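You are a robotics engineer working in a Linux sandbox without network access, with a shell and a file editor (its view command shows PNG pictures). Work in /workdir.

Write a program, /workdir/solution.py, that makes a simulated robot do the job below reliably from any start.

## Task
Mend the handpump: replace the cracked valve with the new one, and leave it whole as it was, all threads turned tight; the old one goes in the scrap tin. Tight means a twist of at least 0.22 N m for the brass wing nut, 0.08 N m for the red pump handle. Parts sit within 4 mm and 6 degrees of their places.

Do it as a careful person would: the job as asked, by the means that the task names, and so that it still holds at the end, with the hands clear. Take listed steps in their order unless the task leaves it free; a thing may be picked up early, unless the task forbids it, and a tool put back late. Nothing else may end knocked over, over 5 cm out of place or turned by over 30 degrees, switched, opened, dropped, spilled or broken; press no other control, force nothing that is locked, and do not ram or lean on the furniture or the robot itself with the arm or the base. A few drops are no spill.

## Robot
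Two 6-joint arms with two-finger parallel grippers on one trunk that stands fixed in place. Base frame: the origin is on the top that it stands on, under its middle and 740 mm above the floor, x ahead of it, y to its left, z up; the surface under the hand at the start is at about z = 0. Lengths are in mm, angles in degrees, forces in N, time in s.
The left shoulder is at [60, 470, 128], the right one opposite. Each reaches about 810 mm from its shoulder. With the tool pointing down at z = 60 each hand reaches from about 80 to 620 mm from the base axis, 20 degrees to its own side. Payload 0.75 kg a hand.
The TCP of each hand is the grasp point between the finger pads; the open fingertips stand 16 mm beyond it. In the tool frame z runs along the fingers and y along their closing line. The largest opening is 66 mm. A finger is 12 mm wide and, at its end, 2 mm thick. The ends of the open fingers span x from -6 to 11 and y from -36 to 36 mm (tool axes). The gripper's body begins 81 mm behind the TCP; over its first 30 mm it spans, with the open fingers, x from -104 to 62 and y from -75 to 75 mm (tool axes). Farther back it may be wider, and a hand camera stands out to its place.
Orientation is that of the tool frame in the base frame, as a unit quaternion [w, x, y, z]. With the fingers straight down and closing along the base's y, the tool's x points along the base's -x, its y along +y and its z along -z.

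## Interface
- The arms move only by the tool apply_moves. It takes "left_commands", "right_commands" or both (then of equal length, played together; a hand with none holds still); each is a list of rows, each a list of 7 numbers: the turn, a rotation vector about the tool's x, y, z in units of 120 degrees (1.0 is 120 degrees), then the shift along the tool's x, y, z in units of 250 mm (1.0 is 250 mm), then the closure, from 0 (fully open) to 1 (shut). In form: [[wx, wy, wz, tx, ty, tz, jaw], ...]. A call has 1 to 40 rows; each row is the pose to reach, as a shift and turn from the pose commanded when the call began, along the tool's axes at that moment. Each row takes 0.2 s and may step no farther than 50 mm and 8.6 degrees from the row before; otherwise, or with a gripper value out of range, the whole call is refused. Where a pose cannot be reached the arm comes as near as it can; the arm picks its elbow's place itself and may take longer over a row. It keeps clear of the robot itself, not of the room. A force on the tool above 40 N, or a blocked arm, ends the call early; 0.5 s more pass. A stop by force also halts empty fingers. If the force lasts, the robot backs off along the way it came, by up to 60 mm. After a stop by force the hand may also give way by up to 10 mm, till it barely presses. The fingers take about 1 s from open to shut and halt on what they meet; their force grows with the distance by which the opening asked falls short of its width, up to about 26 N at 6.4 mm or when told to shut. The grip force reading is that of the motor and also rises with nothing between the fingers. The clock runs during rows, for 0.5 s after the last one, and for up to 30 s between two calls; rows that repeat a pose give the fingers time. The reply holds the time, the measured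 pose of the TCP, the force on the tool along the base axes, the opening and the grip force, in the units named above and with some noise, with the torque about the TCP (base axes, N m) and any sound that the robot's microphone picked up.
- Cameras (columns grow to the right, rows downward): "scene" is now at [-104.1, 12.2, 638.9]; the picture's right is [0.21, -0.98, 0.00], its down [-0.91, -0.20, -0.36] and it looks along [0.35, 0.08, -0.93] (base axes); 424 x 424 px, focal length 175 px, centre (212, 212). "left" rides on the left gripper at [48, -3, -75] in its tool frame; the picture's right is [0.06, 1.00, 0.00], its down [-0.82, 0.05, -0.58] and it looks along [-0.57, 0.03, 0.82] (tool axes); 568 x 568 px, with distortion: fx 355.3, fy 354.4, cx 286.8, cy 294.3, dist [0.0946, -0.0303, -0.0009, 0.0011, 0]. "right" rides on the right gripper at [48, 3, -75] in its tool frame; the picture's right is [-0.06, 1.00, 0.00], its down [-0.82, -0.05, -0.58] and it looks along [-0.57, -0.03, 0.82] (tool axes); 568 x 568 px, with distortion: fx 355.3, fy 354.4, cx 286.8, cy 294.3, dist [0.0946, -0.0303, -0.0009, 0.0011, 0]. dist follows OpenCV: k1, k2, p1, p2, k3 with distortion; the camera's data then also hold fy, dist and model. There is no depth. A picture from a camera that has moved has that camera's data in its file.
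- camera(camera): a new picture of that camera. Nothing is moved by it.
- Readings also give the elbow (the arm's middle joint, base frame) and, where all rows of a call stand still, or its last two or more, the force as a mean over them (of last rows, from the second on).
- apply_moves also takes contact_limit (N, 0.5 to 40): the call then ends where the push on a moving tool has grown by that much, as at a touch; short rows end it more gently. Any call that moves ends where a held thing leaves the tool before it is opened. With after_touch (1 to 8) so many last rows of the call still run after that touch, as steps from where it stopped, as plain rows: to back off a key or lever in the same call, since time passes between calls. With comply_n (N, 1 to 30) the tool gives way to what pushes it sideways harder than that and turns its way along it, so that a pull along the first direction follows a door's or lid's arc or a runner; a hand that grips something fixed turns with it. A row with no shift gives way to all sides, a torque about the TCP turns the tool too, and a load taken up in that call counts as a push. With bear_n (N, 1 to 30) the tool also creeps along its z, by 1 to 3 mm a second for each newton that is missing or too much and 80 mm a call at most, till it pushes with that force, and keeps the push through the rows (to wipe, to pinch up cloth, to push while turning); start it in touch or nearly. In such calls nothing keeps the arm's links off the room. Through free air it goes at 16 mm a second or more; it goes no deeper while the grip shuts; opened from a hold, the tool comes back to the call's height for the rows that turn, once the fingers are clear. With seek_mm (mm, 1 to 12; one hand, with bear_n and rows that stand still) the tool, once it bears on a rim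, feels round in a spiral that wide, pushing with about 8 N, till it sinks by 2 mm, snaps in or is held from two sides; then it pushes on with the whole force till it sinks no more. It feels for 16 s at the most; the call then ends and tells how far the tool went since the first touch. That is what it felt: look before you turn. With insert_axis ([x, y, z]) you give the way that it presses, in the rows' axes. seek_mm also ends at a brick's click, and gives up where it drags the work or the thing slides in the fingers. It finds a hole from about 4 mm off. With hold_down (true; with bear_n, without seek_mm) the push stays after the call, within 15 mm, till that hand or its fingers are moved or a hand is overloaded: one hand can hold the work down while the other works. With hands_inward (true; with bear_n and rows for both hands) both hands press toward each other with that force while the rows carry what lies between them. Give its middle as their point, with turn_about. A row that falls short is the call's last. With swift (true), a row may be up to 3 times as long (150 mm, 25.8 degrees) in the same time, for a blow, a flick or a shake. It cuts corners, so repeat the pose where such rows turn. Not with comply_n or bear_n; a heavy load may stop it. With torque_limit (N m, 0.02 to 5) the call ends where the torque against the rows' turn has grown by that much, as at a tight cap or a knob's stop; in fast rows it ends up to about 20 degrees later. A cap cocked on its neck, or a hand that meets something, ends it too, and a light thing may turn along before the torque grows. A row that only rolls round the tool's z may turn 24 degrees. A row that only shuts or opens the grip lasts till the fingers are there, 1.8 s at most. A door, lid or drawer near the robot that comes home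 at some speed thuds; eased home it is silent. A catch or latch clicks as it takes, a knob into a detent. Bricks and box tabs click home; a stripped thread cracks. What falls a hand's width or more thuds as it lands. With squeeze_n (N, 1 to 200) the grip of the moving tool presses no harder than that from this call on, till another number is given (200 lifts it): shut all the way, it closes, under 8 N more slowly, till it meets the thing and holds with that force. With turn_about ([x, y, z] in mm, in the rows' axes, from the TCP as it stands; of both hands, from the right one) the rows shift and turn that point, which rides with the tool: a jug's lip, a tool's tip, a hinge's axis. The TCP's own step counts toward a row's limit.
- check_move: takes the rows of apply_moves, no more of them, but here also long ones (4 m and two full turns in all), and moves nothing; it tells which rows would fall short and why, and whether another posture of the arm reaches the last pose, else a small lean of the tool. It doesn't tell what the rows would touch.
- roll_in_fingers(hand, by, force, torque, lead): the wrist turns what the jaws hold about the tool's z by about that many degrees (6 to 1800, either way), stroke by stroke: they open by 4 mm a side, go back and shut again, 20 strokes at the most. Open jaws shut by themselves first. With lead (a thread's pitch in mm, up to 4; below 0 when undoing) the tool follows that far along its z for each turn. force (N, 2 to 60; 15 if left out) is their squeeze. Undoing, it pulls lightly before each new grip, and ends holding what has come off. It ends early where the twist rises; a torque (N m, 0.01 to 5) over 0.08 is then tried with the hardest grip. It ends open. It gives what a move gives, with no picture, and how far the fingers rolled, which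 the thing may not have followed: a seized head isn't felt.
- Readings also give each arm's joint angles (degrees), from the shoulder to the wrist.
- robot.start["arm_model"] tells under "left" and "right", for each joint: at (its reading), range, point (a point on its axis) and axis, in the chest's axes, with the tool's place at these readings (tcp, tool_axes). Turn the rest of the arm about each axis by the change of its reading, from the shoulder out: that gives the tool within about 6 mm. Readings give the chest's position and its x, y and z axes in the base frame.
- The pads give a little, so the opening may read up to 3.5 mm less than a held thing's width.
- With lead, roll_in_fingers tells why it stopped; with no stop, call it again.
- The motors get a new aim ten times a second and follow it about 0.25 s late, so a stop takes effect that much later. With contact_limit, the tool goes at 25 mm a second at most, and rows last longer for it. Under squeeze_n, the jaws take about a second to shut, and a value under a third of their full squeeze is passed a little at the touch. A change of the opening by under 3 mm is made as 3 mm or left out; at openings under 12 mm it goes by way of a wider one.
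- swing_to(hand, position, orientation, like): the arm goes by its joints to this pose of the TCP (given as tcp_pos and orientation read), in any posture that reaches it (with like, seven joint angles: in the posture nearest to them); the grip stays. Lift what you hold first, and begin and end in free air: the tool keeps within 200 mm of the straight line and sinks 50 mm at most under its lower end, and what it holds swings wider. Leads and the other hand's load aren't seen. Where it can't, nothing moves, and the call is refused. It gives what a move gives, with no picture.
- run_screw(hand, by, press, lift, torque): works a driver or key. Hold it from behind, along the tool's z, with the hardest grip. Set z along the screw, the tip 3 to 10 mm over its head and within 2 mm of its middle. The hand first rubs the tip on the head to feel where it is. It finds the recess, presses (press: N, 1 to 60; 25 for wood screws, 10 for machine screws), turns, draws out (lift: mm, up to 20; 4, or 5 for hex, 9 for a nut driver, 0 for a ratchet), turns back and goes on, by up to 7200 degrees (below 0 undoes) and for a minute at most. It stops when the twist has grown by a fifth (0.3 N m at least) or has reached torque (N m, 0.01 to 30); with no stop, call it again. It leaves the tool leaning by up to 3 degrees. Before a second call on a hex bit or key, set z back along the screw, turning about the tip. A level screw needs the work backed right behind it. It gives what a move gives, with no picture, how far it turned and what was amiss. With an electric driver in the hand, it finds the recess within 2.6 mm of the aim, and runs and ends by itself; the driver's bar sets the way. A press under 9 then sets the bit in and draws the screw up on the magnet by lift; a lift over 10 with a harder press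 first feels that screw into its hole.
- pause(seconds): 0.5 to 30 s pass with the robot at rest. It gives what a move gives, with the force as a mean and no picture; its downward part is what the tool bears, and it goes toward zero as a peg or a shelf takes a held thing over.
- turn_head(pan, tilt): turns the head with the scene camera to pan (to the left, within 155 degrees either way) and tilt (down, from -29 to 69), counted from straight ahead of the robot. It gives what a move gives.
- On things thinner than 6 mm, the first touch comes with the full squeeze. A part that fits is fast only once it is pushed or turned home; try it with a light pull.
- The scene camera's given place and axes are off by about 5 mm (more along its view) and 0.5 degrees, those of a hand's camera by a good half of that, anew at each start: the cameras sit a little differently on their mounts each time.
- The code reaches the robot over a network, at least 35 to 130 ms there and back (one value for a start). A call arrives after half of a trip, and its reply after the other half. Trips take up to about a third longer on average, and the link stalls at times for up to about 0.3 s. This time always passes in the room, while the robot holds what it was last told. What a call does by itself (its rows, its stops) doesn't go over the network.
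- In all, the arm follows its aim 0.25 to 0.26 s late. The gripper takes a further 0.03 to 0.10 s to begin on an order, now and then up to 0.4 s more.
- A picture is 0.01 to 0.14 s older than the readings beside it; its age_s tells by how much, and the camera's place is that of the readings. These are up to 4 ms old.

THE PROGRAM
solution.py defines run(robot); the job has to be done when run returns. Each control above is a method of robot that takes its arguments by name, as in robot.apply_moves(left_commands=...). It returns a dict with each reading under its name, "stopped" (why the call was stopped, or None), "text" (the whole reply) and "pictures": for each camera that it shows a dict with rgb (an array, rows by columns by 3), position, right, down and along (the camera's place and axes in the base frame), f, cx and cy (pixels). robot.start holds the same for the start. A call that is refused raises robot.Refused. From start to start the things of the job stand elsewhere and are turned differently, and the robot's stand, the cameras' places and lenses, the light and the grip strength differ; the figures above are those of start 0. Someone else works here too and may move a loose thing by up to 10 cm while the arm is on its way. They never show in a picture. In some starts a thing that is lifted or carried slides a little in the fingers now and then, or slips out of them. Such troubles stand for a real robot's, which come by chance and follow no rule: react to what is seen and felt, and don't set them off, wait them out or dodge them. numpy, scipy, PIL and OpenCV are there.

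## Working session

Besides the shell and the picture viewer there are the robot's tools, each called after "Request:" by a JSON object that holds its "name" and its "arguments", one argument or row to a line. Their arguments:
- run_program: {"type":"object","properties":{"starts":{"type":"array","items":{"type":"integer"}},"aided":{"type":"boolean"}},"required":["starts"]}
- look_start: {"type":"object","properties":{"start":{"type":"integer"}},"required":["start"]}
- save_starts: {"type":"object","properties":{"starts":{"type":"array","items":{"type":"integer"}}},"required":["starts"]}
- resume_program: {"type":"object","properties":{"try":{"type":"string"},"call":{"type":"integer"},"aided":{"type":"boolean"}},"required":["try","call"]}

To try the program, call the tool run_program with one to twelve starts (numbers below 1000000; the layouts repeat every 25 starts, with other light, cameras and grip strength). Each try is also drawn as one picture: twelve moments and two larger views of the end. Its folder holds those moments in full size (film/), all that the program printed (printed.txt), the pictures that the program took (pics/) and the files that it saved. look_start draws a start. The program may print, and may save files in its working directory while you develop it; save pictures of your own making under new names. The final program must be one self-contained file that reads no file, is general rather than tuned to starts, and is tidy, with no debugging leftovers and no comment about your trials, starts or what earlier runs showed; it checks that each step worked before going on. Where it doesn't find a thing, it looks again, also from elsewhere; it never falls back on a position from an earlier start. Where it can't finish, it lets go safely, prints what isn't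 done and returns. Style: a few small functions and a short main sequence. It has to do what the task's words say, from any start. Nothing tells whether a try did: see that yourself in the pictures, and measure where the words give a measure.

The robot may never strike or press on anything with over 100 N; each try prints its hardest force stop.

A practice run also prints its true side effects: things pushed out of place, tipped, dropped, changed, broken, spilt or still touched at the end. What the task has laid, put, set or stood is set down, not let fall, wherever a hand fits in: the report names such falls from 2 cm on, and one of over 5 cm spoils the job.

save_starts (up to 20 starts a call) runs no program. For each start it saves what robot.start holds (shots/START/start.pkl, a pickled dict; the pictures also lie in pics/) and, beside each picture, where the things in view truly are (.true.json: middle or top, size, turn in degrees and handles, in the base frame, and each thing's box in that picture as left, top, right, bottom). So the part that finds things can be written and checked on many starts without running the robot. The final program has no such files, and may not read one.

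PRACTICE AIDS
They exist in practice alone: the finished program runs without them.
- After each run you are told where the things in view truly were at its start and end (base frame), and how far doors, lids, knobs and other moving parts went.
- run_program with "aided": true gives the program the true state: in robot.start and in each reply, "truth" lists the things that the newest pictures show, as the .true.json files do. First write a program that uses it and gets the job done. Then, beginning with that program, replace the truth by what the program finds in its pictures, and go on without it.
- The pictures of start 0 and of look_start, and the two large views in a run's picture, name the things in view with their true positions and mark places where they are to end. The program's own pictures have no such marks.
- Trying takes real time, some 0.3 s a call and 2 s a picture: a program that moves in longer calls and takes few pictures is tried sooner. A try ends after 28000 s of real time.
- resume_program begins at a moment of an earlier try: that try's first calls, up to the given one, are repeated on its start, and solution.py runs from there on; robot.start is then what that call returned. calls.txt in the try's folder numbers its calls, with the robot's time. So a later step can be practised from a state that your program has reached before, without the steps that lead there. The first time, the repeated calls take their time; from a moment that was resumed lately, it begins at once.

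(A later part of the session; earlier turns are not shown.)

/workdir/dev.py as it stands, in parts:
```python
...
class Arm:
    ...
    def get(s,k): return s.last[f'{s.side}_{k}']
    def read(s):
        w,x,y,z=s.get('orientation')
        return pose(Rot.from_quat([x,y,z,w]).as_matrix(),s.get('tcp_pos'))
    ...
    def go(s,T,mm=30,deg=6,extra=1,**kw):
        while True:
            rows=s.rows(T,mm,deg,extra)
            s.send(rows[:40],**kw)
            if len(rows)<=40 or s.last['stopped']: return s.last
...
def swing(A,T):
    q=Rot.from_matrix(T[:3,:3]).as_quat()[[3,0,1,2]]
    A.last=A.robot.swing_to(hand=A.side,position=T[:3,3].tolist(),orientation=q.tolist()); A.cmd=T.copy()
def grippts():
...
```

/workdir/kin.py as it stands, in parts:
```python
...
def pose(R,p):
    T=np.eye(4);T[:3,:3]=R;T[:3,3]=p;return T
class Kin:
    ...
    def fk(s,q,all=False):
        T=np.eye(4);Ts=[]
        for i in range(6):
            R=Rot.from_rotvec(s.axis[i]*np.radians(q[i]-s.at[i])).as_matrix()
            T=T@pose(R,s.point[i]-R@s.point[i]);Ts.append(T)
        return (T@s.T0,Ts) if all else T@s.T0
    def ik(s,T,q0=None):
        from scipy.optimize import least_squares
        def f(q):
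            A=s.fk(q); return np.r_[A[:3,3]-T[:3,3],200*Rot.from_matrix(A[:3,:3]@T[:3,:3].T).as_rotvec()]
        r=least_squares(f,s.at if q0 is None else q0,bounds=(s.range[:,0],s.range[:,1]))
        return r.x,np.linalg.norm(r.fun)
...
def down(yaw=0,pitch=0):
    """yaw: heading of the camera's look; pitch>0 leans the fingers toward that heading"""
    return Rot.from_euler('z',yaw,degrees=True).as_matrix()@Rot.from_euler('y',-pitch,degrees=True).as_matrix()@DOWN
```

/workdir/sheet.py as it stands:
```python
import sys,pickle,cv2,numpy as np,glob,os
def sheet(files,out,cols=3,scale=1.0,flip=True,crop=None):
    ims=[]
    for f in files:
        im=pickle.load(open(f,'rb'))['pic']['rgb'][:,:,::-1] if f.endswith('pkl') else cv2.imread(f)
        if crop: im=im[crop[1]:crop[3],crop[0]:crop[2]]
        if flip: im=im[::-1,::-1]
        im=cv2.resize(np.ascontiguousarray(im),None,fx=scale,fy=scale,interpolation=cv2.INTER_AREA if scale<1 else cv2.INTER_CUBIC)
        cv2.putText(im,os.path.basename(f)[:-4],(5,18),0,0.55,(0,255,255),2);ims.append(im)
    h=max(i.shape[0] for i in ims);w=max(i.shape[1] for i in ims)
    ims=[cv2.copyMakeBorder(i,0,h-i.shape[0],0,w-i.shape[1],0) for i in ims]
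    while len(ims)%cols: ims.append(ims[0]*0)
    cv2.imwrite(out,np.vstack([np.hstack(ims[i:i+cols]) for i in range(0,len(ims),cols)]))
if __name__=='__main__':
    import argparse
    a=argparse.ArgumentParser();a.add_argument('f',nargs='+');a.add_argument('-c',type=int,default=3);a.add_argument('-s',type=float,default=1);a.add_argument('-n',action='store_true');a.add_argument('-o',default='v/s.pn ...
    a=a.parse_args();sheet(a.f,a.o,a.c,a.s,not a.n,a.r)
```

View /workdir/v/s.png

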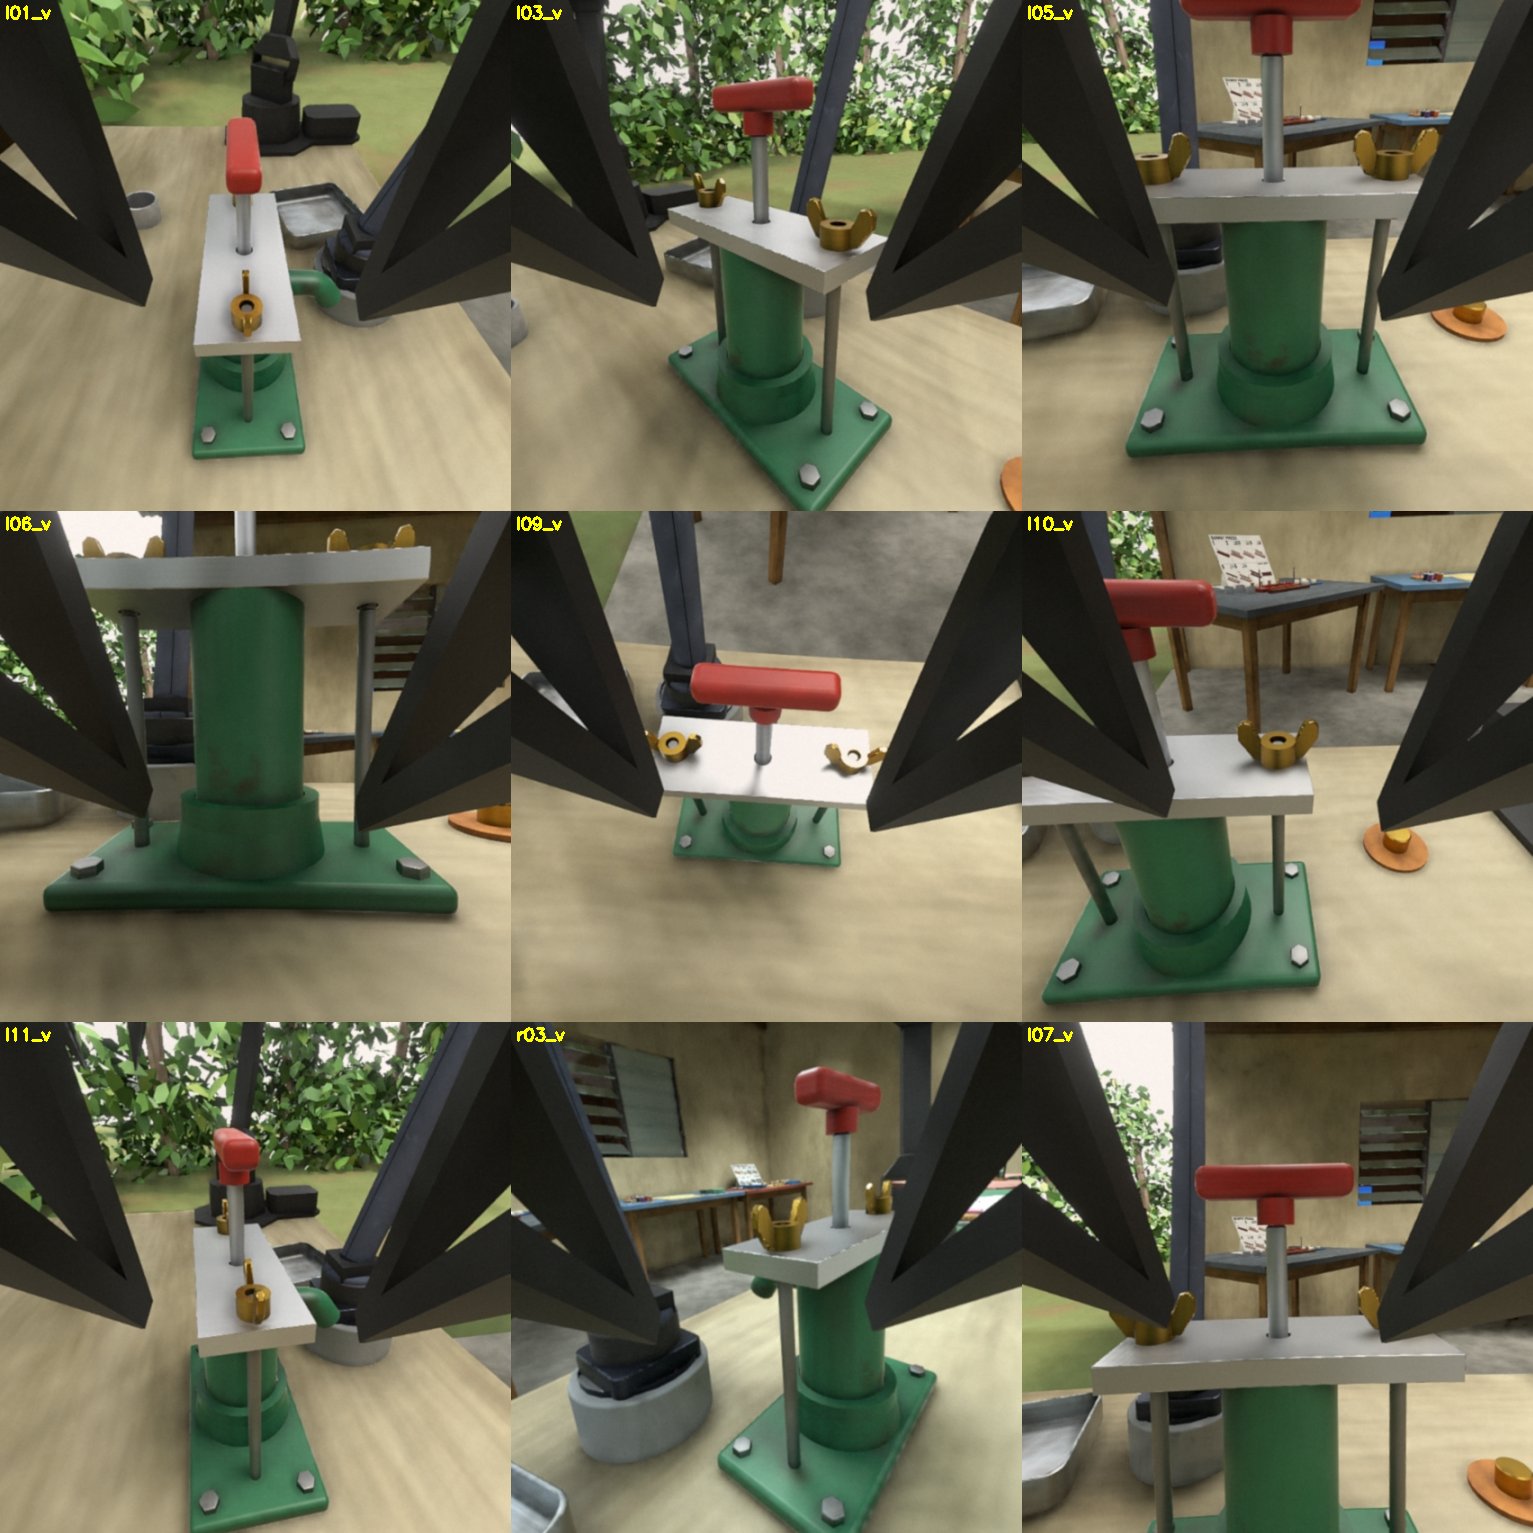

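```bash
cd /workdir; cat > vis.py <<'EOF'
import numpy as np, cv2
from scipy.spatial.transform import Rotation as Rot
from scipy.ndimage import map_coordinates
from kin import pose
def rot(v): return Rot.from_rotvec(np.radians(v)).as_matrix()
def rv(R): return np.degrees(Rot.from_matrix(R).as_rotvec())
def inv(T): return pose(T[:3,:3].T,-T[:3,:3].T@T[:3,3])
def ap(T,P): return np.asarray(P,float)@T[:3,:3].T+T[:3,3]
def exp6(x): return pose(rot(x[:3]),x[3:])
def log6(T): return np.r_[rv(T[:3,:3]),T[:3,3]]
class Pic:
    def __init__(s,p):
        s.p=p; s.rgb=p['rgb']; s.img=cv2.GaussianBlur(p['rgb'].astype(np.float32),(0,0),0.7)
        s.T=pose(Rot.from_matrix(np.c_[p['right'],p['down'],p['along']]).as_matrix(),p['position'])
        s.f=np.array([p['f'],p.get('fy',p['f'])]); s.c=np.array([p['cx'],p['cy']]); s.d=np.array(p.get('dist',np.zeros(5)),float)
        g=s.img.max(2); s.block=np.zeros(g.shape,bool)
    def px(s,Pc):
        z=np.maximum(Pc[...,2],1); x=Pc[...,0]/z; y=Pc[...,1]/z; k1,k2,p1,p2,k3=s.d
        r=np.minimum(x*x+y*y,1.8); g=1+r*(k1+r*(k2+r*k3))
        return np.stack([x*g+2*p1*x*y+p2*(r+2*x*x),y*g+p1*(r+2*y*y)+2*p2*x*y],-1)*s.f+s.c
    def ray(s,uv):
        K=np.array([[s.f[0],0,s.c[0]],[0,s.f[1],s.c[1]],[0,0,1]])
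        xy=cv2.undistortPoints(np.asarray(uv,float).reshape(-1,1,2),K,s.d).reshape(-1,2)
        return np.c_[xy,np.ones(len(xy))]
# primitives: ('box',lo,hi) ('cyl',x,y,r0,r1,z0,z1)
def edges(pr,eye,step=4.,counts=None):
    P=[];Tn=[]
    def seg(a,b,n):
        a=np.array(a,float);b=np.array(b,float)
        t=((np.arange(n)+.5)/n)[:,None]; P.append(a+t*(b-a)); Tn.append(np.tile((b-a)/np.linalg.norm(b-a),(n,1)))
    if pr[0]=='box':
        B=np.array(pr[1:3],float)
        for k in range(3):
            i,j=(k+1)%3,(k+2)%3
            for u in (0,1):
                for v in (0,1):
                    a=B[0].copy();a[i]=B[u,i];a[j]=B[v,j];b=a.copy();b[k]=B[1,k]
                    seg(a,b,pr[3][k])
    else:
        _,x,y,r0,r1,z0,z1,nz,nr=pr
        d=eye[:2]-[x,y]; k=(r1-r0)/(z1-z0); a=np.arctan2(d[1],d[0]); h=np.arccos(np.clip((r0+k*(eye[2]-z0))/np.linalg.norm(d),-1,1))
        for s in (-1,1):
            c,sn=np.cos(a+s*h),np.sin(a+s*h)
            if nz: seg([x+r0*c,y+r0*sn,z0],[x+r1*c,y+r1*sn,z1],nz)
        t=np.arange(nr)*2*np.pi/max(nr,1)
        for r,z in ((r0,z0),(r1,z1)):
            P.append(np.c_[x+r*np.cos(t),y+r*np.sin(t),np.full(nr,z)]);Tn.append(np.c_[-np.sin(t),np.cos(t),0*t])
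    return np.vstack(P),np.vstack(Tn)
def hidden(pr,eye,P,e=0.4):
    D=P-eye
    with np.errstate(all='ignore'):
        if pr[0]=='box':
            a=(np.array(pr[1])+e-eye)/D;b=(np.array(pr[2])-e-eye)/D
            t0=np.minimum(a,b).max(1);t1=np.maximum(a,b).min(1)
        else:
            _,x,y,r0,r1,z0,z1=pr[:7]; r=min(r0,r1)-e
            o=eye[:2]-[x,y];A=(D[:,:2]**2).sum(1);B=D[:,:2]@o;S=np.sqrt(B*B-A*(o@o-r*r))
            a=(z0+e-eye[2])/D[:,2];b=(z1-e-eye[2])/D[:,2]
            t0=np.maximum((-B-S)/A,np.minimum(a,b));t1=np.minimum((-B+S)/A,np.maximum(a,b))
    return (t0<t1)&(t0<1)&(t1>0)
def samples(model,eye):
    E=[edges(p,eye) for p in model]
    return np.vstack([e[0] for e in E]),np.vstack([e[1] for e in E]),np.concatenate([np.full(len(e[0]),i) for i,e in enumerate(E)])
def visible(model,eye,P):
    return ~np.any([hidden(p,eye,P) for p in model],0)
def search(pic,uv,n,R,thr=5.):
    s=np.arange(-R-1,R+1.01,0.5); X=uv[:,None]+n[:,None]*s[None,:,None]
    t=np.c_[-n[:,1],n[:,0]][:,None]
    prof=sum(cv2.remap(pic.img,(X+k*t).astype(np.float32),None,cv2.INTER_LINEAR) for k in (-1.5,0,1.5))/3
    g=np.linalg.norm(prof[:,2:]-prof[:,:-2],axis=2); s=s[1:-1]
    peak=np.zeros_like(g);peak[:,1:-1]=g[:,1:-1]*((g[:,1:-1]>=g[:,2:])&(g[:,1:-1]>g[:,:-2]))
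    k=np.argmax(np.sqrt(peak)*np.exp(-.5*(s/R)**2*1.5),1).clip(1,len(s)-2);i=np.arange(len(k))
    a,b,c=g[i,k-1],g[i,k],g[i,k+1]
    off=s[k]+.25*(a-c)/np.minimum(a-2*b+c,-1e-6)
    xi=X.round().astype(int);h,w=pic.block.shape
    ok=(peak[i,k]>thr)&((xi>1)&(xi<w-2)).all((1,2))&~pic.block[xi[...,1].clip(0,h-1),xi[...,0].clip(0,w-1)].any(1)
    return off,ok
def measure(pic,T,model,R):
    eye=T[:3,3];P,Tn,ids=samples(model,eye);vis=visible(model,eye,P)
    uv=pic.px(ap(inv(T),P));t=pic.px(ap(inv(T),P+Tn*.5))-uv;t/=np.linalg.norm(t,axis=1)[:,None]+1e-9
    n=np.c_[-t[:,1],t[:,0]];off,ok=search(pic,uv,n,R)
    return P,uv,n,off,ok&vis,vis,ids
def fit(pic,T,model,Rs=(12,12,8,8,5,5,3,3,2,2),prior=(3,10.)):
    T0=T
    for R in Rs:
        P,uv,n,off,ok,vis,_=measure(pic,T,model,R)
        P,uv,n,off=P[ok],uv[ok],n[ok],off[ok]
        J=np.stack([((pic.px(ap(inv(T@exp6(e*1e-3)),P))-uv)*n).sum(1)/1e-3 for e in np.eye(6)],1)
        W=np.diag(np.repeat(1/np.array(prior)**2,3));x=np.zeros(6);x0=log6(inv(T0)@T)
        for it in range(6):
            w=1/(1+((off-J@x)/(R/4))**2)**2
            x=np.linalg.solve(J.T@(J*w[:,None])+W,J.T@(w*off)-W@x0)
        T=T@exp6(x)
    res=off-J@x
    return T,(np.abs(res)<1).sum()/max(1,len(res)),len(res),np.median(np.abs(res))
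def draw(pic,T,model,k=1.5,flip=True):
    im=cv2.resize(pic.rgb[:,:,::-1],None,fx=k,fy=k,interpolation=cv2.INTER_CUBIC)
    eye=T[:3,3];P,Tn,ids=samples(model,eye);vis=visible(model,eye,P)
    for u in pic.px(ap(inv(T),P[vis])):
        cv2.circle(im,tuple((((u+.5)*k-.5)*16).astype(int)),14,(255,0,255),-1,cv2.LINE_AA,4)
    return np.ascontiguousarray(im[::-1,::-1]) if flip else im
def block_fingers(pic):
    g=pic.img.max(2); dark=(g<62).astype(np.uint8)
    dark=cv2.morphologyEx(dark,cv2.MORPH_OPEN,np.ones((7,7)))
    n,lab=cv2.connectedComponents(dark)
    ids=[lab[v,u] for u,v in ((20,400),(20,290),(60,520),(547,400),(547,280),(520,520)) if lab[v,u]]
    pic.block=cv2.dilate(np.isin(lab,ids).astype(np.uint8),np.ones((7,7)))>0
EOF
cat > geo.py <<'EOF'
from vis import *
G0=dict(bx=50,by=90,bz=10,cr0=36,cr1=35,cz=42,br=27,sr=4,rr=5,hr=9,hz=12,kr=9,kz=213,bolx=38,boly=78,px=29,py=75)
def model(g):
    g=type('G',(),g)
    M=[('box',[-g.bx,-g.by,0],[g.bx,g.by,g.bz],(14,26,1)),
       ('cyl',0,0,g.cr0,g.cr1,g.bz,g.cz,6,40),
       ('cyl',0,0,g.br,g.br,g.cz,135,20,0),
       ('box',[-g.px,-g.py,135],[g.px,g.py,147],(12,30,2)),
       ('cyl',0,0,g.rr,g.rr,147,201,12,0),
       ('cyl',0,0,g.kr,g.kr,201,g.kz,3,12),
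       ('box',[-9,-36,g.kz],[9,36,228],(2,14,2))]
    for y in (-60,60): M+=[('cyl',0,y,g.sr,g.sr,g.bz,135,24,0),('cyl',0,y,g.hr,g.hr,147,147+g.hz,3,14)]
    return M
PUMP=pose(np.eye(3),[130,80,0])
EOF
python3 -c "
from geo import *
import pickle,glob
ims=[]
for f in ['l01','l03','l05','l06','l09','r03']:
    d=pickle.load(open(glob.glob('runs/010_start0/'+f+'*.pkl')[0],'rb'));p=Pic(d['pic'])
    ims.append(draw(p,inv(PUMP)@p.T,model(G0),0.9))
cv2.imwrite('v/s.png',np.vstack([np.hstack(ims[:3]),np.hstack(ims[3:])]))
"
```

```text
(no output)
```

View /workdir/v/s.png

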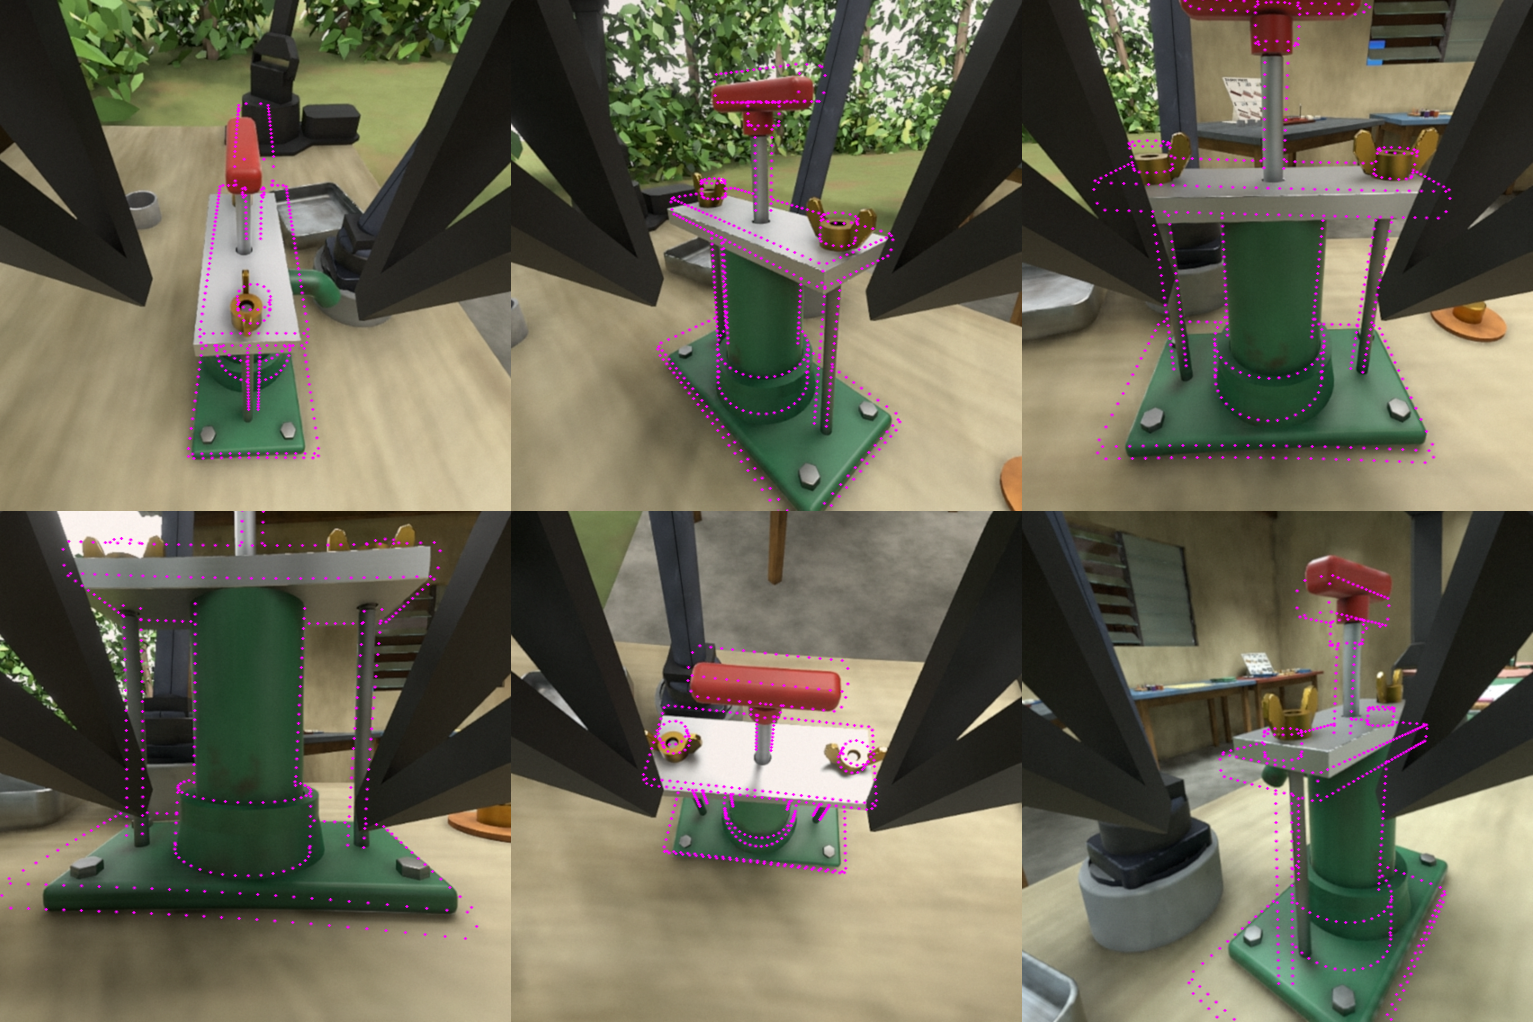

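```bash
cd /workdir; cat > bundle.py <<'EOF'
from geo import *
import pickle,glob
np.set_printoptions(precision=2,suppress=True,linewidth=160)
fs=sorted(glob.glob('runs/010_start0/*.pkl'));D=[pickle.load(open(f,'rb')) for f in fs]
pics=[Pic(d['pic']) for d in D]
for p in pics: block_fingers(p)
g=dict(G0,bx=45,by=85,cr0=39,cr1=35,br=28,cz=41)
def multi(p,T0,M):
    best=None
    for a in (-3,0,3):
        for b in (-3,0,3):
            T,f,n,m=fit(p,T0@exp6([a,b,0,0,0,0]),M,prior=(5,15.))
            if best is None or f*n>best[1]*best[2]: best=(T,f,n,m)
    return best
Ts=[multi(p,inv(PUMP)@p.T,model(g))[0] for p in pics]
keys=['bx','by','bz','cr0','cr1','cz','br','sr','rr','hr','hz','kr','kz','px']
for it,R in enumerate((6,5,4,4,3,3,2,2,2)):
    rows=[];rhs=[];N=len(pics)*6+len(keys)
    for i,(p,T) in enumerate(zip(pics,Ts)):
        P,uv,n,off,ok,vis,ids=measure(p,T,model(g),R)
        J=np.zeros((len(P),N))
        for j,e in enumerate(np.eye(6)): J[:,6*i+j]=((p.px(ap(inv(T@exp6(e*1e-3)),P))-uv)*n).sum(1)/1e-3
        for j,k in enumerate(keys):
            P2=samples(model({**g,k:g[k]+.01}),T[:3,3])[0]; J[:,6*len(pics)+j]=((p.px(ap(inv(T),P2))-uv)*n).sum(1)/.01
        rows.append(J[ok]);rhs.append(off[ok])
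    J=np.vstack(rows);b=np.concatenate(rhs);x=np.zeros(N)
    for k in range(6):
        w=1/(1+((b-J@x)/(R/3))**2)**2; x=np.linalg.solve(J.T@(J*w[:,None])+1e-2*np.eye(N),J.T@(w*b))
    Ts=[T@exp6(x[6*i:6*i+6]) for i,T in enumerate(Ts)]
    for j,k in enumerate(keys): g[k]+=x[6*len(pics)+j]
    if it==3: Ts=[multi(p,inv(PUMP)@p.T,model(g))[0] for p in pics]
print({k:round(float(v),2) for k,v in g.items()},np.median(np.abs(b-J@x)))
from dev import Arm
out=[]
for f,d,p,T in zip(fs,D,pics,Ts):
    T,fr,n,m=fit(p,T,model(g),(3,2,2)); s=d['side'];w,x,y,z=d['last'][s+'_orientation']
    tool=pose(Rot.from_quat([x,y,z,w]).as_matrix(),d['last'][s+'_tcp_pos']);M=inv(tool)@p.T
    true=PUMP@T@inv(M)
    print(f[-9:-6],round(fr,2),n,round(m,2),'world dp',true[:3,3]-tool[:3,3],'dr',rv(true[:3,:3]@tool[:3,:3].T),'tool',log6(inv(tool)@true))
    out.append(PUMP@T)
print(M)
pickle.dump((fs,out),open('v/poses010.pkl','wb'))
ims=[draw(pics[i],Ts[i],model(g),0.9) for i in (1,3,5,6,9,15)]
cv2.imwrite('v/s.png',np.vstack([np.hstack(ims[:3]),np.hstack(ims[3:])]))
EOF
time python3 bundle.py
```

```text
{'bx': 43.71, 'by': 83.91, 'bz': 10.67, 'cr0': 39.65, 'cr1': 36.91, 'cz': 40.5, 'br': 28.82, 'sr': 3.88, 'rr': 5.0, 'hr': 8.86, 'hz': 11.98, 'kr': 8.81, 'kz': 213.49, 'bolx': 38.0, 'boly': 78.0, 'px': 28.82, 'py': 75.0} 0.3275146248244981
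l00 0.9 418 0.34 world dp [-1.12 -0.68  5.14] dr [-0.48 -0.77 -2.03] tool [ 0.35 -0.49  2.14 -3.25 -0.97 -4.07]
l01 0.82 276 0.42 world dp [-2.8   8.92 -0.54] dr [-3.38 -0.07 -2.17] tool [ 0.21 -3.39  2.14  8.63 -3.34 -1.45]
l02 0.8 344 0.33 world dp [ 1.75 -0.13  3.06] dr [-1.04 -1.91 -1.15] tool [-0.58 -0.37  2.37 -1.93  1.8  -2.35]
l03 0.87 485 0.3 world dp [ 1.63 -1.42  4.  ] dr [-1.49 -0.87 -2.06] tool [-0.33 -0.55  2.61 -2.01  2.27 -3.39]
l04 0.86 398 0.24 world dp [ 1.04 -2.07  4.48] dr [-1.46 -0.08 -2.39] tool [-0.49 -0.52  2.71 -1.38  2.35 -4.25]
l05 0.82 371 0.31 world dp [ 1.28 -2.8   3.54] dr [-2.05  0.25 -1.9 ] tool [-0.87 -0.15  2.66 -0.48  2.74 -3.78]
l06 0.8 264 0.34 world dp [ 2.89 -2.94  1.63] dr [-2.55  0.14 -0.95] tool [-0.96 -0.21  2.55  0.65  3.03 -3.17]
l07 0.79 290 0.34 world dp [ 1.73 -2.67  3.  ] dr [-2.73  0.31 -1.53] tool [-0.75 -0.22  3.05 -0.9   2.65 -3.36]
l08 0.89 372 0.28 world dp [ 0.49 -2.49  3.94] dr [-1.72  0.36 -2.21] tool [-0.78 -0.09  2.72 -0.74  2.36 -3.98]
l09 0.88 349 0.24 world dp [-0.93 -2.02  4.03] dr [-0.2   0.66 -2.45] tool [-0.51 -0.58  2.42 -0.46  1.81 -4.21]
l10 0.86 353 0.27 world dp [ 0.72 -3.19  3.93] dr [-1.63  0.26 -2.4 ] tool [-0.66 -0.18  2.83 -0.61  3.15 -3.98]
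l11 0.85 372 0.33 world dp [-1.05 -0.82  5.04] dr [-0.74 -0.63 -2.19] tool [ 0.3  -0.66  2.29 -3.17 -0.75 -4.06]
r00 0.81 453 0.33 world dp [ 1.74 -8.06 -3.88] dr [-3.33  0.58  0.74] tool [-1.81  2.94  0.26  8.94  1.08 -1.42]
r01 0.84 488 0.34 world dp [ 4.77 -7.38 -2.89] dr [-3.98 -0.24 -0.43] tool [-2.19  3.02  1.46  9.03  1.75 -1.02]
r02 0.86 430 0.32 world dp [ 3.01 -7.2  -3.53] dr [-4.46 -0.08  1.25] tool [-3.74  2.12  1.71  6.73  5.04 -1.63]
r03 0.83 336 0.25 world dp [ 1.78 -8.23 -4.43] dr [-3.7   0.57  1.26] tool [-3.05  2.35  0.88  8.38  4.27 -1.46]
r04 0.74 316 0.52 world dp [-5.67 -2.61 -0.96] dr [-1.71  1.75  1.98] tool [-2.95  1.09  0.15  1.2   6.2  -0.18]
[[ -0.06  -0.82  -0.57  47.59]
 [  1.    -0.05  -0.04   2.33]
 [  0.    -0.57   0.82 -74.65]
 [  0.     0.     0.     1.  ]]
real	0m16.121s
user	0m17.216s
sys	0m0.148s
```

View /workdir/v/s.png

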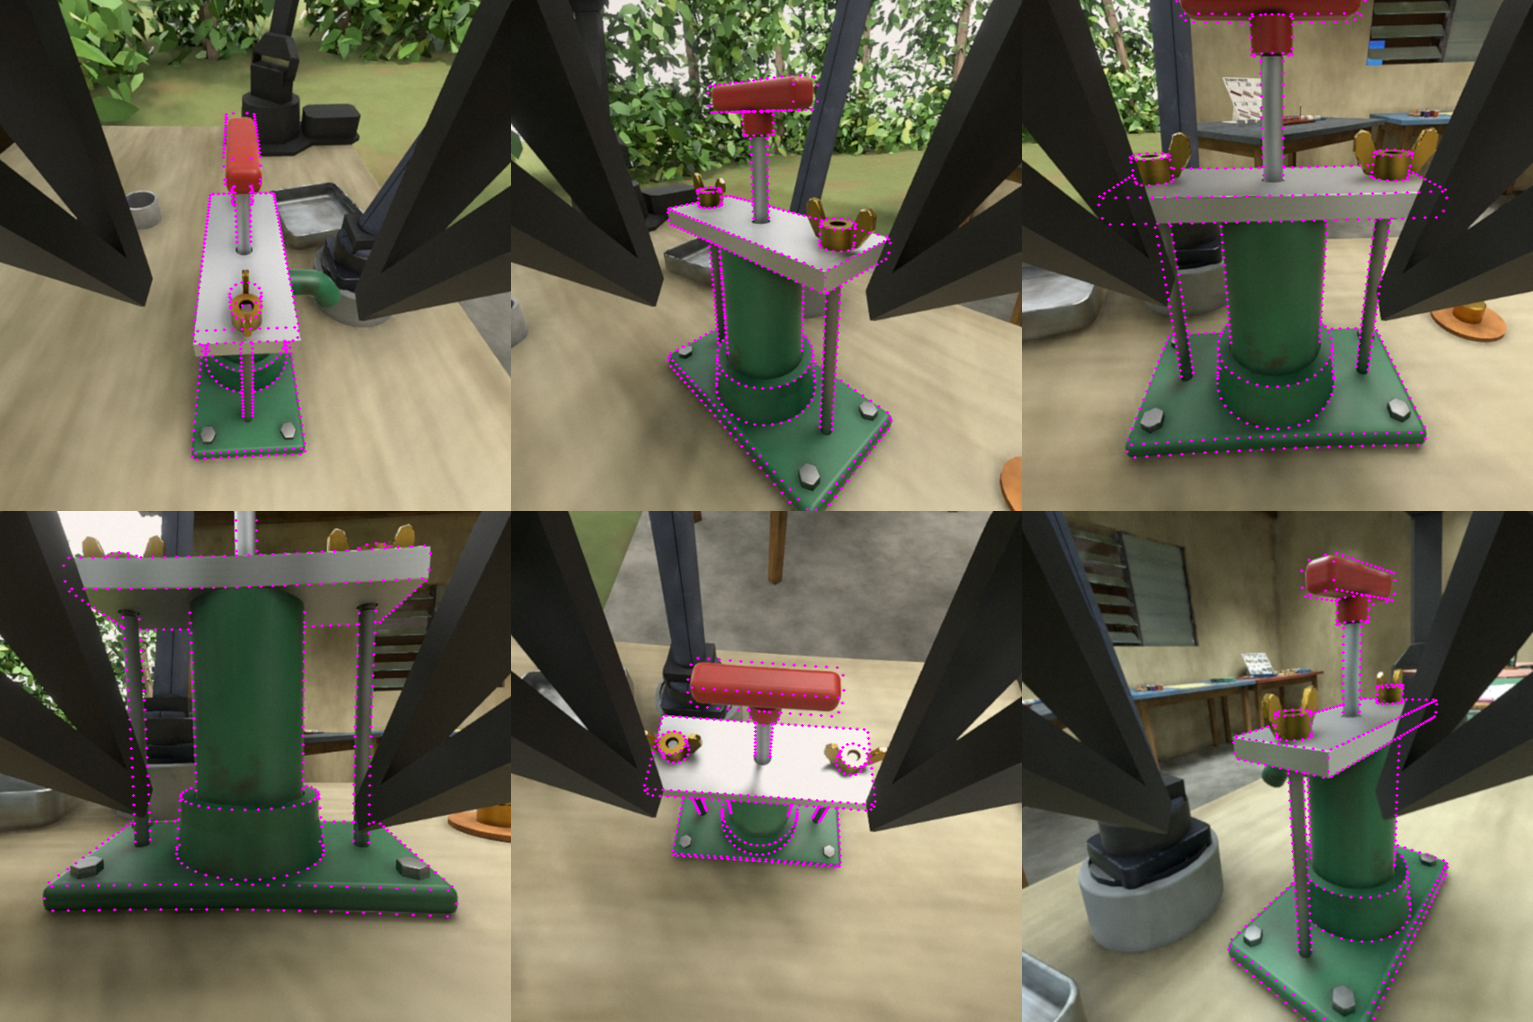

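```bash
cd /workdir; cat > calib0.py <<'EOF'
from geo import *
from kin import *
import pickle,glob
from scipy.optimize import least_squares
np.set_printoptions(precision=2,suppress=True,linewidth=160)
fs,out=pickle.load(open('v/poses010.pkl','rb'));st=pickle.load(open('shots/0/start.pkl','rb'))
def toolT(l,s):
    w,x,y,z=l[s+'_orientation']; return pose(Rot.from_quat([x,y,z,w]).as_matrix(),l[s+'_tcp_pos'])
for s in ('left','right'):
    K=Kin(st,s);data=[]
    for f,T in zip(fs,out):
        d=pickle.load(open(f,'rb'))
        if d['side']!=s or 'l01' in f or 'r04' in f: continue
        q=np.array(d['last'][s+'_joint angles'])[[0,1,3,4,5,6]];tool=toolT(d['last'],s);p=Pic(d['pic'])
        data.append((q,tool,p.T,T))
        print('fk-read',log6(inv(tool)@K.fk(q)),'M',log6(inv(tool)@p.T))
    def grav(q):
        T,Ts=K.fk(q,True); tau=np.zeros(6)
        C=[ap(Ts[1],(K.point[1]+K.point[2])/2),ap(Ts[2],K.point[3]),ap(Ts[4],K.point[4]),ap(T,[-10,0,-110])];m=[.8,.7,.3,.8];ln=[1,2,4,5]
        for j in range(6):
            a=Ts[j][:3,:3]@K.axis[j];o=ap(Ts[j],K.point[j])
            tau[j]=sum(a@np.cross(c-o,[0,0,-9.81e-3*mm]) for c,mm,l in zip(C,m,ln) if l>=j)
        return tau
    def res(x,prior=1):
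        r=[]
        for q,tool,C,T in data:
            true=K.fk(q+x[:6]+x[12:18]*grav(q))@inv(K.fk(q))@C@exp6(x[6:12])
            e=log6(inv(true@pose(np.eye(3),[0,0,150]))@T@pose(np.eye(3),[0,0,150])); r+=[*e[:3]*5,*e[3:]*3]
        return np.r_[r,prior*x/np.array([2]*6+[.4]*3+[3]*3+[1]*6)]
    r=least_squares(res,np.zeros(18));print(s,r.x.reshape(3,6));print((r.fun[:-18].reshape(-1,6))/[5,5,5,3,3,3])
for s in range(8):
    st=pickle.load(open(f'shots/{s}/start.pkl','rb'))
    print(s,log6(inv(toolT(st,'left'))@Pic(st['pictures']['left']).T),log6(inv(toolT(st,'right'))@Pic(st['pictures']['right']).T))
ims=[pickle.load(open(f'shots/{s}/start.pkl','rb'))['pictures']['left']['rgb'][170:330,100:480] for s in range(12)]
cv2.imwrite('v/s.png',np.vstack([np.hstack(ims[i:i+3]) for i in range(0,12,3)])[:,:,::-1])
EOF
python3 calib0.py
```

```text
fk-read [-0.05 -0.08  0.02  0.05 -0.09 -0.15] M [-28.2  -26.49  83.71  48.22  -3.16 -75.58]
fk-read [-0.08 -0.11  0.06 -0.46  0.43 -0.17] M [-28.17 -26.54  83.7   47.67  -3.09 -75.24]
fk-read [-0.03 -0.09 -0.03 -0.19  0.03 -0.07] M [-28.19 -26.42  83.65  47.79  -3.42 -75.57]
fk-read [ 0.09 -0.01  0.06  0.22 -0.13  0.22] M [-28.04 -26.47  83.72  47.5   -3.23 -75.23]
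fk-read [-0.01 -0.05 -0.02  0.1  -0.04 -0.51] M [-28.02 -26.45  83.67  47.53  -3.3  -75.5 ]
fk-read [ 0.04 -0.01 -0.02 -0.2  -0.1   0.2 ] M [-28.07 -26.39  83.67  47.05  -3.74 -75.07]
fk-read [-0.04 -0.01 -0.   -0.04 -0.01 -0.19] M [-28.05 -26.4   83.71  47.34  -3.58 -75.37]
fk-read [-0.08  0.12 -0.06 -0.25 -0.16  0.12] M [-28.08 -26.24  83.65  46.95  -3.69 -75.31]
fk-read [ 0.07 -0.02 -0.08  0.14 -0.18  0.53] M [-28.06 -26.31  83.65  47.21  -3.57 -75.38]
fk-read [-0.06  0.02 -0.05 -0.01  0.26 -0.17] M [-28.05 -26.39  83.64  47.27  -3.47 -75.26]
fk-read [-0.07  0.04  0.02  0.28 -0.26  0.07] M [-28.15 -26.41  83.73  48.07  -3.29 -75.71]
left [[ 0.06  0.15  0.39  0.61  0.02 -2.35]
 [ 0.01 -0.02  0.12 -0.4   0.36 -2.47]
 [ 0.   -0.01 -0.21 -0.03  0.5   0.03]]
[[ 0.03 -0.03 -0.09  0.09  0.25 -0.08]
 [ 0.08  0.04  0.17 -0.45  0.12  0.09]
 [ 0.04 -0.15 -0.02 -0.13 -0.41  0.07]
 [-0.01 -0.12  0.04 -0.01 -0.13 -0.28]
 [ 0.03  0.14  0.01 -0.06  0.06  0.07]
 [-0.11  0.28 -0.01  0.32 -0.2  -0.45]
 [-0.07  0.    0.15  0.07  0.25  0.15]
 [ 0.12  0.09 -0.03 -0.03 -0.06  0.  ]
 [-0.1  -0.02 -0.18  0.16 -0.14 -0.01]
 [ 0.03 -0.17  0.07  0.03  0.25  0.29]
 [-0.03 -0.06 -0.1   0.01  0.    0.12]]
fk-read [ 0.04  0.06  0.05  0.63 -0.16 -0.02] M [-26.76 -28.54  90.21  47.75   2.13 -74.59]
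fk-read [ 0.12  0.03 -0.03  0.06 -0.13 -0.25] M [-26.72 -28.56  90.22  47.83   1.93 -74.72]
fk-read [-0.08  0.01 -0.06  0.06  0.27  0.25] M [-26.85 -28.43  90.25  48.48   2.08 -75.01]
fk-read [-0.03  0.02 -0.07 -0.37 -0.16 -0.56] M [-26.81 -28.38  90.23  47.76   2.04 -75.01]
right [[ 0.31  0.88 -1.26 -2.48  2.04  1.92]
 [-0.05  0.3   0.38 -3.81  3.29 -3.88]
 [ 0.   -0.05  0.25  0.46 -0.02 -0.  ]]
[[ 0.02 -0.06 -0.08 -0.06  0.06  0.09]
 [-0.02 -0.07 -0.07  0.1  -0.07  0.15]
 [ 0.13  0.19  0.16 -0.34  0.1  -0.15]
 [-0.1   0.06  0.08  0.25 -0.06 -0.14]]
0 [-28.14 -26.53  83.62  47.85  -2.19 -75.26] [-26.88 -28.69  90.18  46.68   3.43 -74.36]
1 [-28.15 -26.46  83.76  47.7   -3.39 -75.39] [-26.88 -28.46  90.31  48.22   2.71 -74.84]
2 [-28.16 -26.35  83.63  47.32  -3.6  -75.47] [-26.99 -28.58  90.12  48.15   2.45 -74.54]
3 [-27.98 -26.56  83.69  47.96  -3.19 -75.46] [-26.9  -28.66  90.31  48.34   3.25 -74.35]
4 [-28.03 -26.52  83.72  47.26  -2.5  -75.28] [-26.88 -28.53  90.28  47.09   2.78 -74.86]
5 [-28.06 -26.37  83.61  47.66  -2.2  -75.36] [-26.84 -28.39  90.19  46.8    3.09 -74.86]
6 [-28.06 -26.44  83.59  47.55  -2.09 -75.27] [-26.91 -28.59  90.26  46.93   3.22 -74.67]
7 [-28.16 -26.4   83.64  47.46  -3.54 -75.38] [-26.9  -28.5   90.26  47.88   2.43 -74.45]
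```

View /workdir/v/s.png

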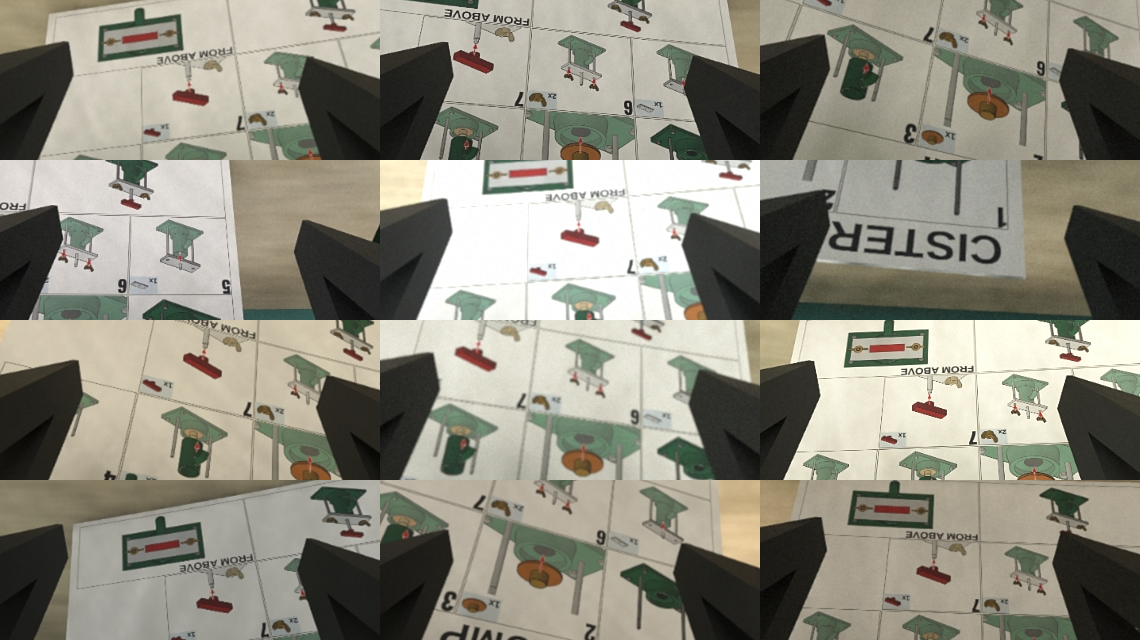

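```bash
cd /workdir
cat > sag.py <<'EOF'
from dev import *
import glob
st=pickle.load(open('shots/0/start.pkl','rb'))
def ap(T,P): return np.asarray(P,float)@T[:3,:3].T+T[:3,3]
for f in sorted(glob.glob('runs/010_start0/*.pkl')):
    d=pickle.load(open(f,'rb'));s=d['side'];K=Kin(st,s)
    def grav(q):
        T,Ts=K.fk(q,True); tau=np.zeros(6)
        C=[ap(Ts[1],(K.point[1]+K.point[2])/2),ap(Ts[2],K.point[3]),ap(Ts[4],K.point[4]),ap(T,[-10,0,-110])];m=[.8,.7,.3,.8];ln=[1,2,4,5]
        for j in range(6):
            a=Ts[j][:3,:3]@K.axis[j];o=ap(Ts[j],K.point[j])
            tau[j]=sum(a@np.cross(c-o,[0,0,-9.81e-3*mm]) for c,mm,l in zip(C,m,ln) if l>=j)
        return tau
    q=np.array(d['last'][s+'_joint angles'])[[0,1,3,4,5,6]]
    qc,_=K.ik(d['cmd'],q);print(f[-9:-6],qc-q,grav(q),d['last'][s+'_force'],d['last'][s+'_torque'])
EOF
python3 sag.py
```

```text
l00 [ 0.35  0.43 -1.21  0.   -0.58  0.2 ] [ 0.    2.2   4.82 -0.18  0.35 -0.  ] [0.0, 1.0, -0.5] [0.01, 0.03, -0.04]
l01 [ 0.31 -0.06 -0.65 -0.05  0.13  0.5 ] [ 0.    3.71  4.83 -0.07  0.22 -0.  ] [-0.3, 1.4, -0.1] [0.05, -0.01, -0.04]
l02 [ 0.42  0.24 -0.96  0.66 -0.13  0.12] [ 0.    3.11  3.7  -0.4  -0.23 -0.  ] [-0.7, 1.5, 0.4] [0.0, -0.03, -0.02]
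l03 [ 0.54 -0.36 -0.03  0.63 -0.26  0.45] [ 0.    4.9   4.41 -0.42 -0.05 -0.  ] [0.4, -0.2, 1.1] [0.03, 0.0, -0.08]
l04 [ 0.27 -0.93  0.14  0.39 -0.17  0.3 ] [ 0.    6.45  4.51 -0.3  -0.06 -0.  ] [0.6, -1.6, 1.3] [0.05, -0.01, -0.05]
l05 [ 0.26 -2.03  0.04  0.24  0.08  0.39] [ 0.    8.05  4.27 -0.33 -0.25 -0.  ] [2.7, -2.8, 0.0] [-0.01, 0.02, -0.04]
l06 [ 0.06 -1.71 -0.17  0.52  0.09 -0.32] [ 0.    8.46  3.68 -0.41 -0.42 -0.  ] [2.0, -2.7, -0.1] [0.09, -0.04, -0.05]
l07 [ 0.16 -1.9   0.07  0.36 -0.05  0.33] [ 0.    8.28  4.2  -0.45 -0.32 -0.  ] [2.2, -3.1, 0.0] [-0.02, 0.01, -0.04]
l08 [ 0.14 -1.87 -0.1   0.2  -0.16  0.2 ] [ 0.    8.68  4.42 -0.28 -0.18  0.  ] [1.7, -4.1, 0.3] [0.0, 0.02, -0.03]
l09 [ 0.18 -1.85  0.17 -0.05 -0.25  0.3 ] [ 0.    7.    4.53  0.03 -0.02  0.  ] [0.7, -3.0, 0.7] [-0.04, -0.01, -0.04]
l10 [ 0.31 -1.63  0.22  0.14  0.05  0.14] [ 0.    6.5   4.37 -0.27 -0.19 -0.  ] [1.0, -3.0, 1.1] [0.03, 0.0, -0.06]
l11 [ 0.4   0.23 -0.58 -0.11 -0.1   0.42] [ 0.    2.88  4.86 -0.23  0.29 -0.  ] [0.7, 0.2, 0.2] [0.0, 0.03, -0.07]
r00 [ 0.08 -0.02 -1.26  0.04 -0.01  0.19] [ 0.    5.36  4.62 -0.31  0.21 -0.  ] [-0.3, -2.9, -1.2] [0.01, -0.03, 0.04]
r01 [ 0.16 -0.51 -0.4   0.31 -0.18  0.06] [ 0.    7.78  4.71 -0.35  0.09 -0.  ] [-0.9, -2.4, -0.2] [0.02, 0.02, 0.05]
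r02 [ 0.02 -0.78 -0.51  0.54  0.19  0.35] [ 0.    9.19  4.42 -0.52 -0.12 -0.  ] [0.6, 0.8, -0.3] [-0.01, -0.01, 0.06]
r03 [ 0.31  0.25 -1.28  0.24 -0.31  0.23] [ 0.    6.8   4.51 -0.46  0.01 -0.  ] [-0.3, -2.4, 0.5] [-0.01, -0.02, 0.04]
r04 [ 0.56 -0.49 -0.64  0.23 -0.29  0.45] [ 0.    5.83  3.69 -0.26 -0.16 -0.  ] [-0.7, -1.8, 0.7] [-0.01, -0.03, 0.06]
```

```bash
cd /workdir; cat > solution.py <<'EOF'
import sys,re
sys.path.insert(0,'/workdir')
from dev import *
def run(robot):
    L=Arm(robot,'left');K=Kin(robot.start,'left')
    T0=pose(down(-150,15),[200,60,230]);swing(L,pose(down(-90),[200,250,300]));L.go(T0)
    q0,_=K.ik(T0,L.q());log=[]
    seq=list(np.arange(0,2.01,.25))+list(np.arange(1.75,-2.01,-.25))+list(np.arange(-1.75,.01,.25))
    for d in seq:
        q=q0+d*np.array([.5,1,1,.5,.5,.5]);L.go(K.fk(q),extra=1);a=K.ik(L.read(),q)[0]
        print(d,a-q0,'lag',q-a,L.get('force'))
    for i in range(4):
        L.last=robot.pause(seconds=1);print(K.ik(L.read(),q)[0]-q0)
EOF
```

```text
(no output)
```

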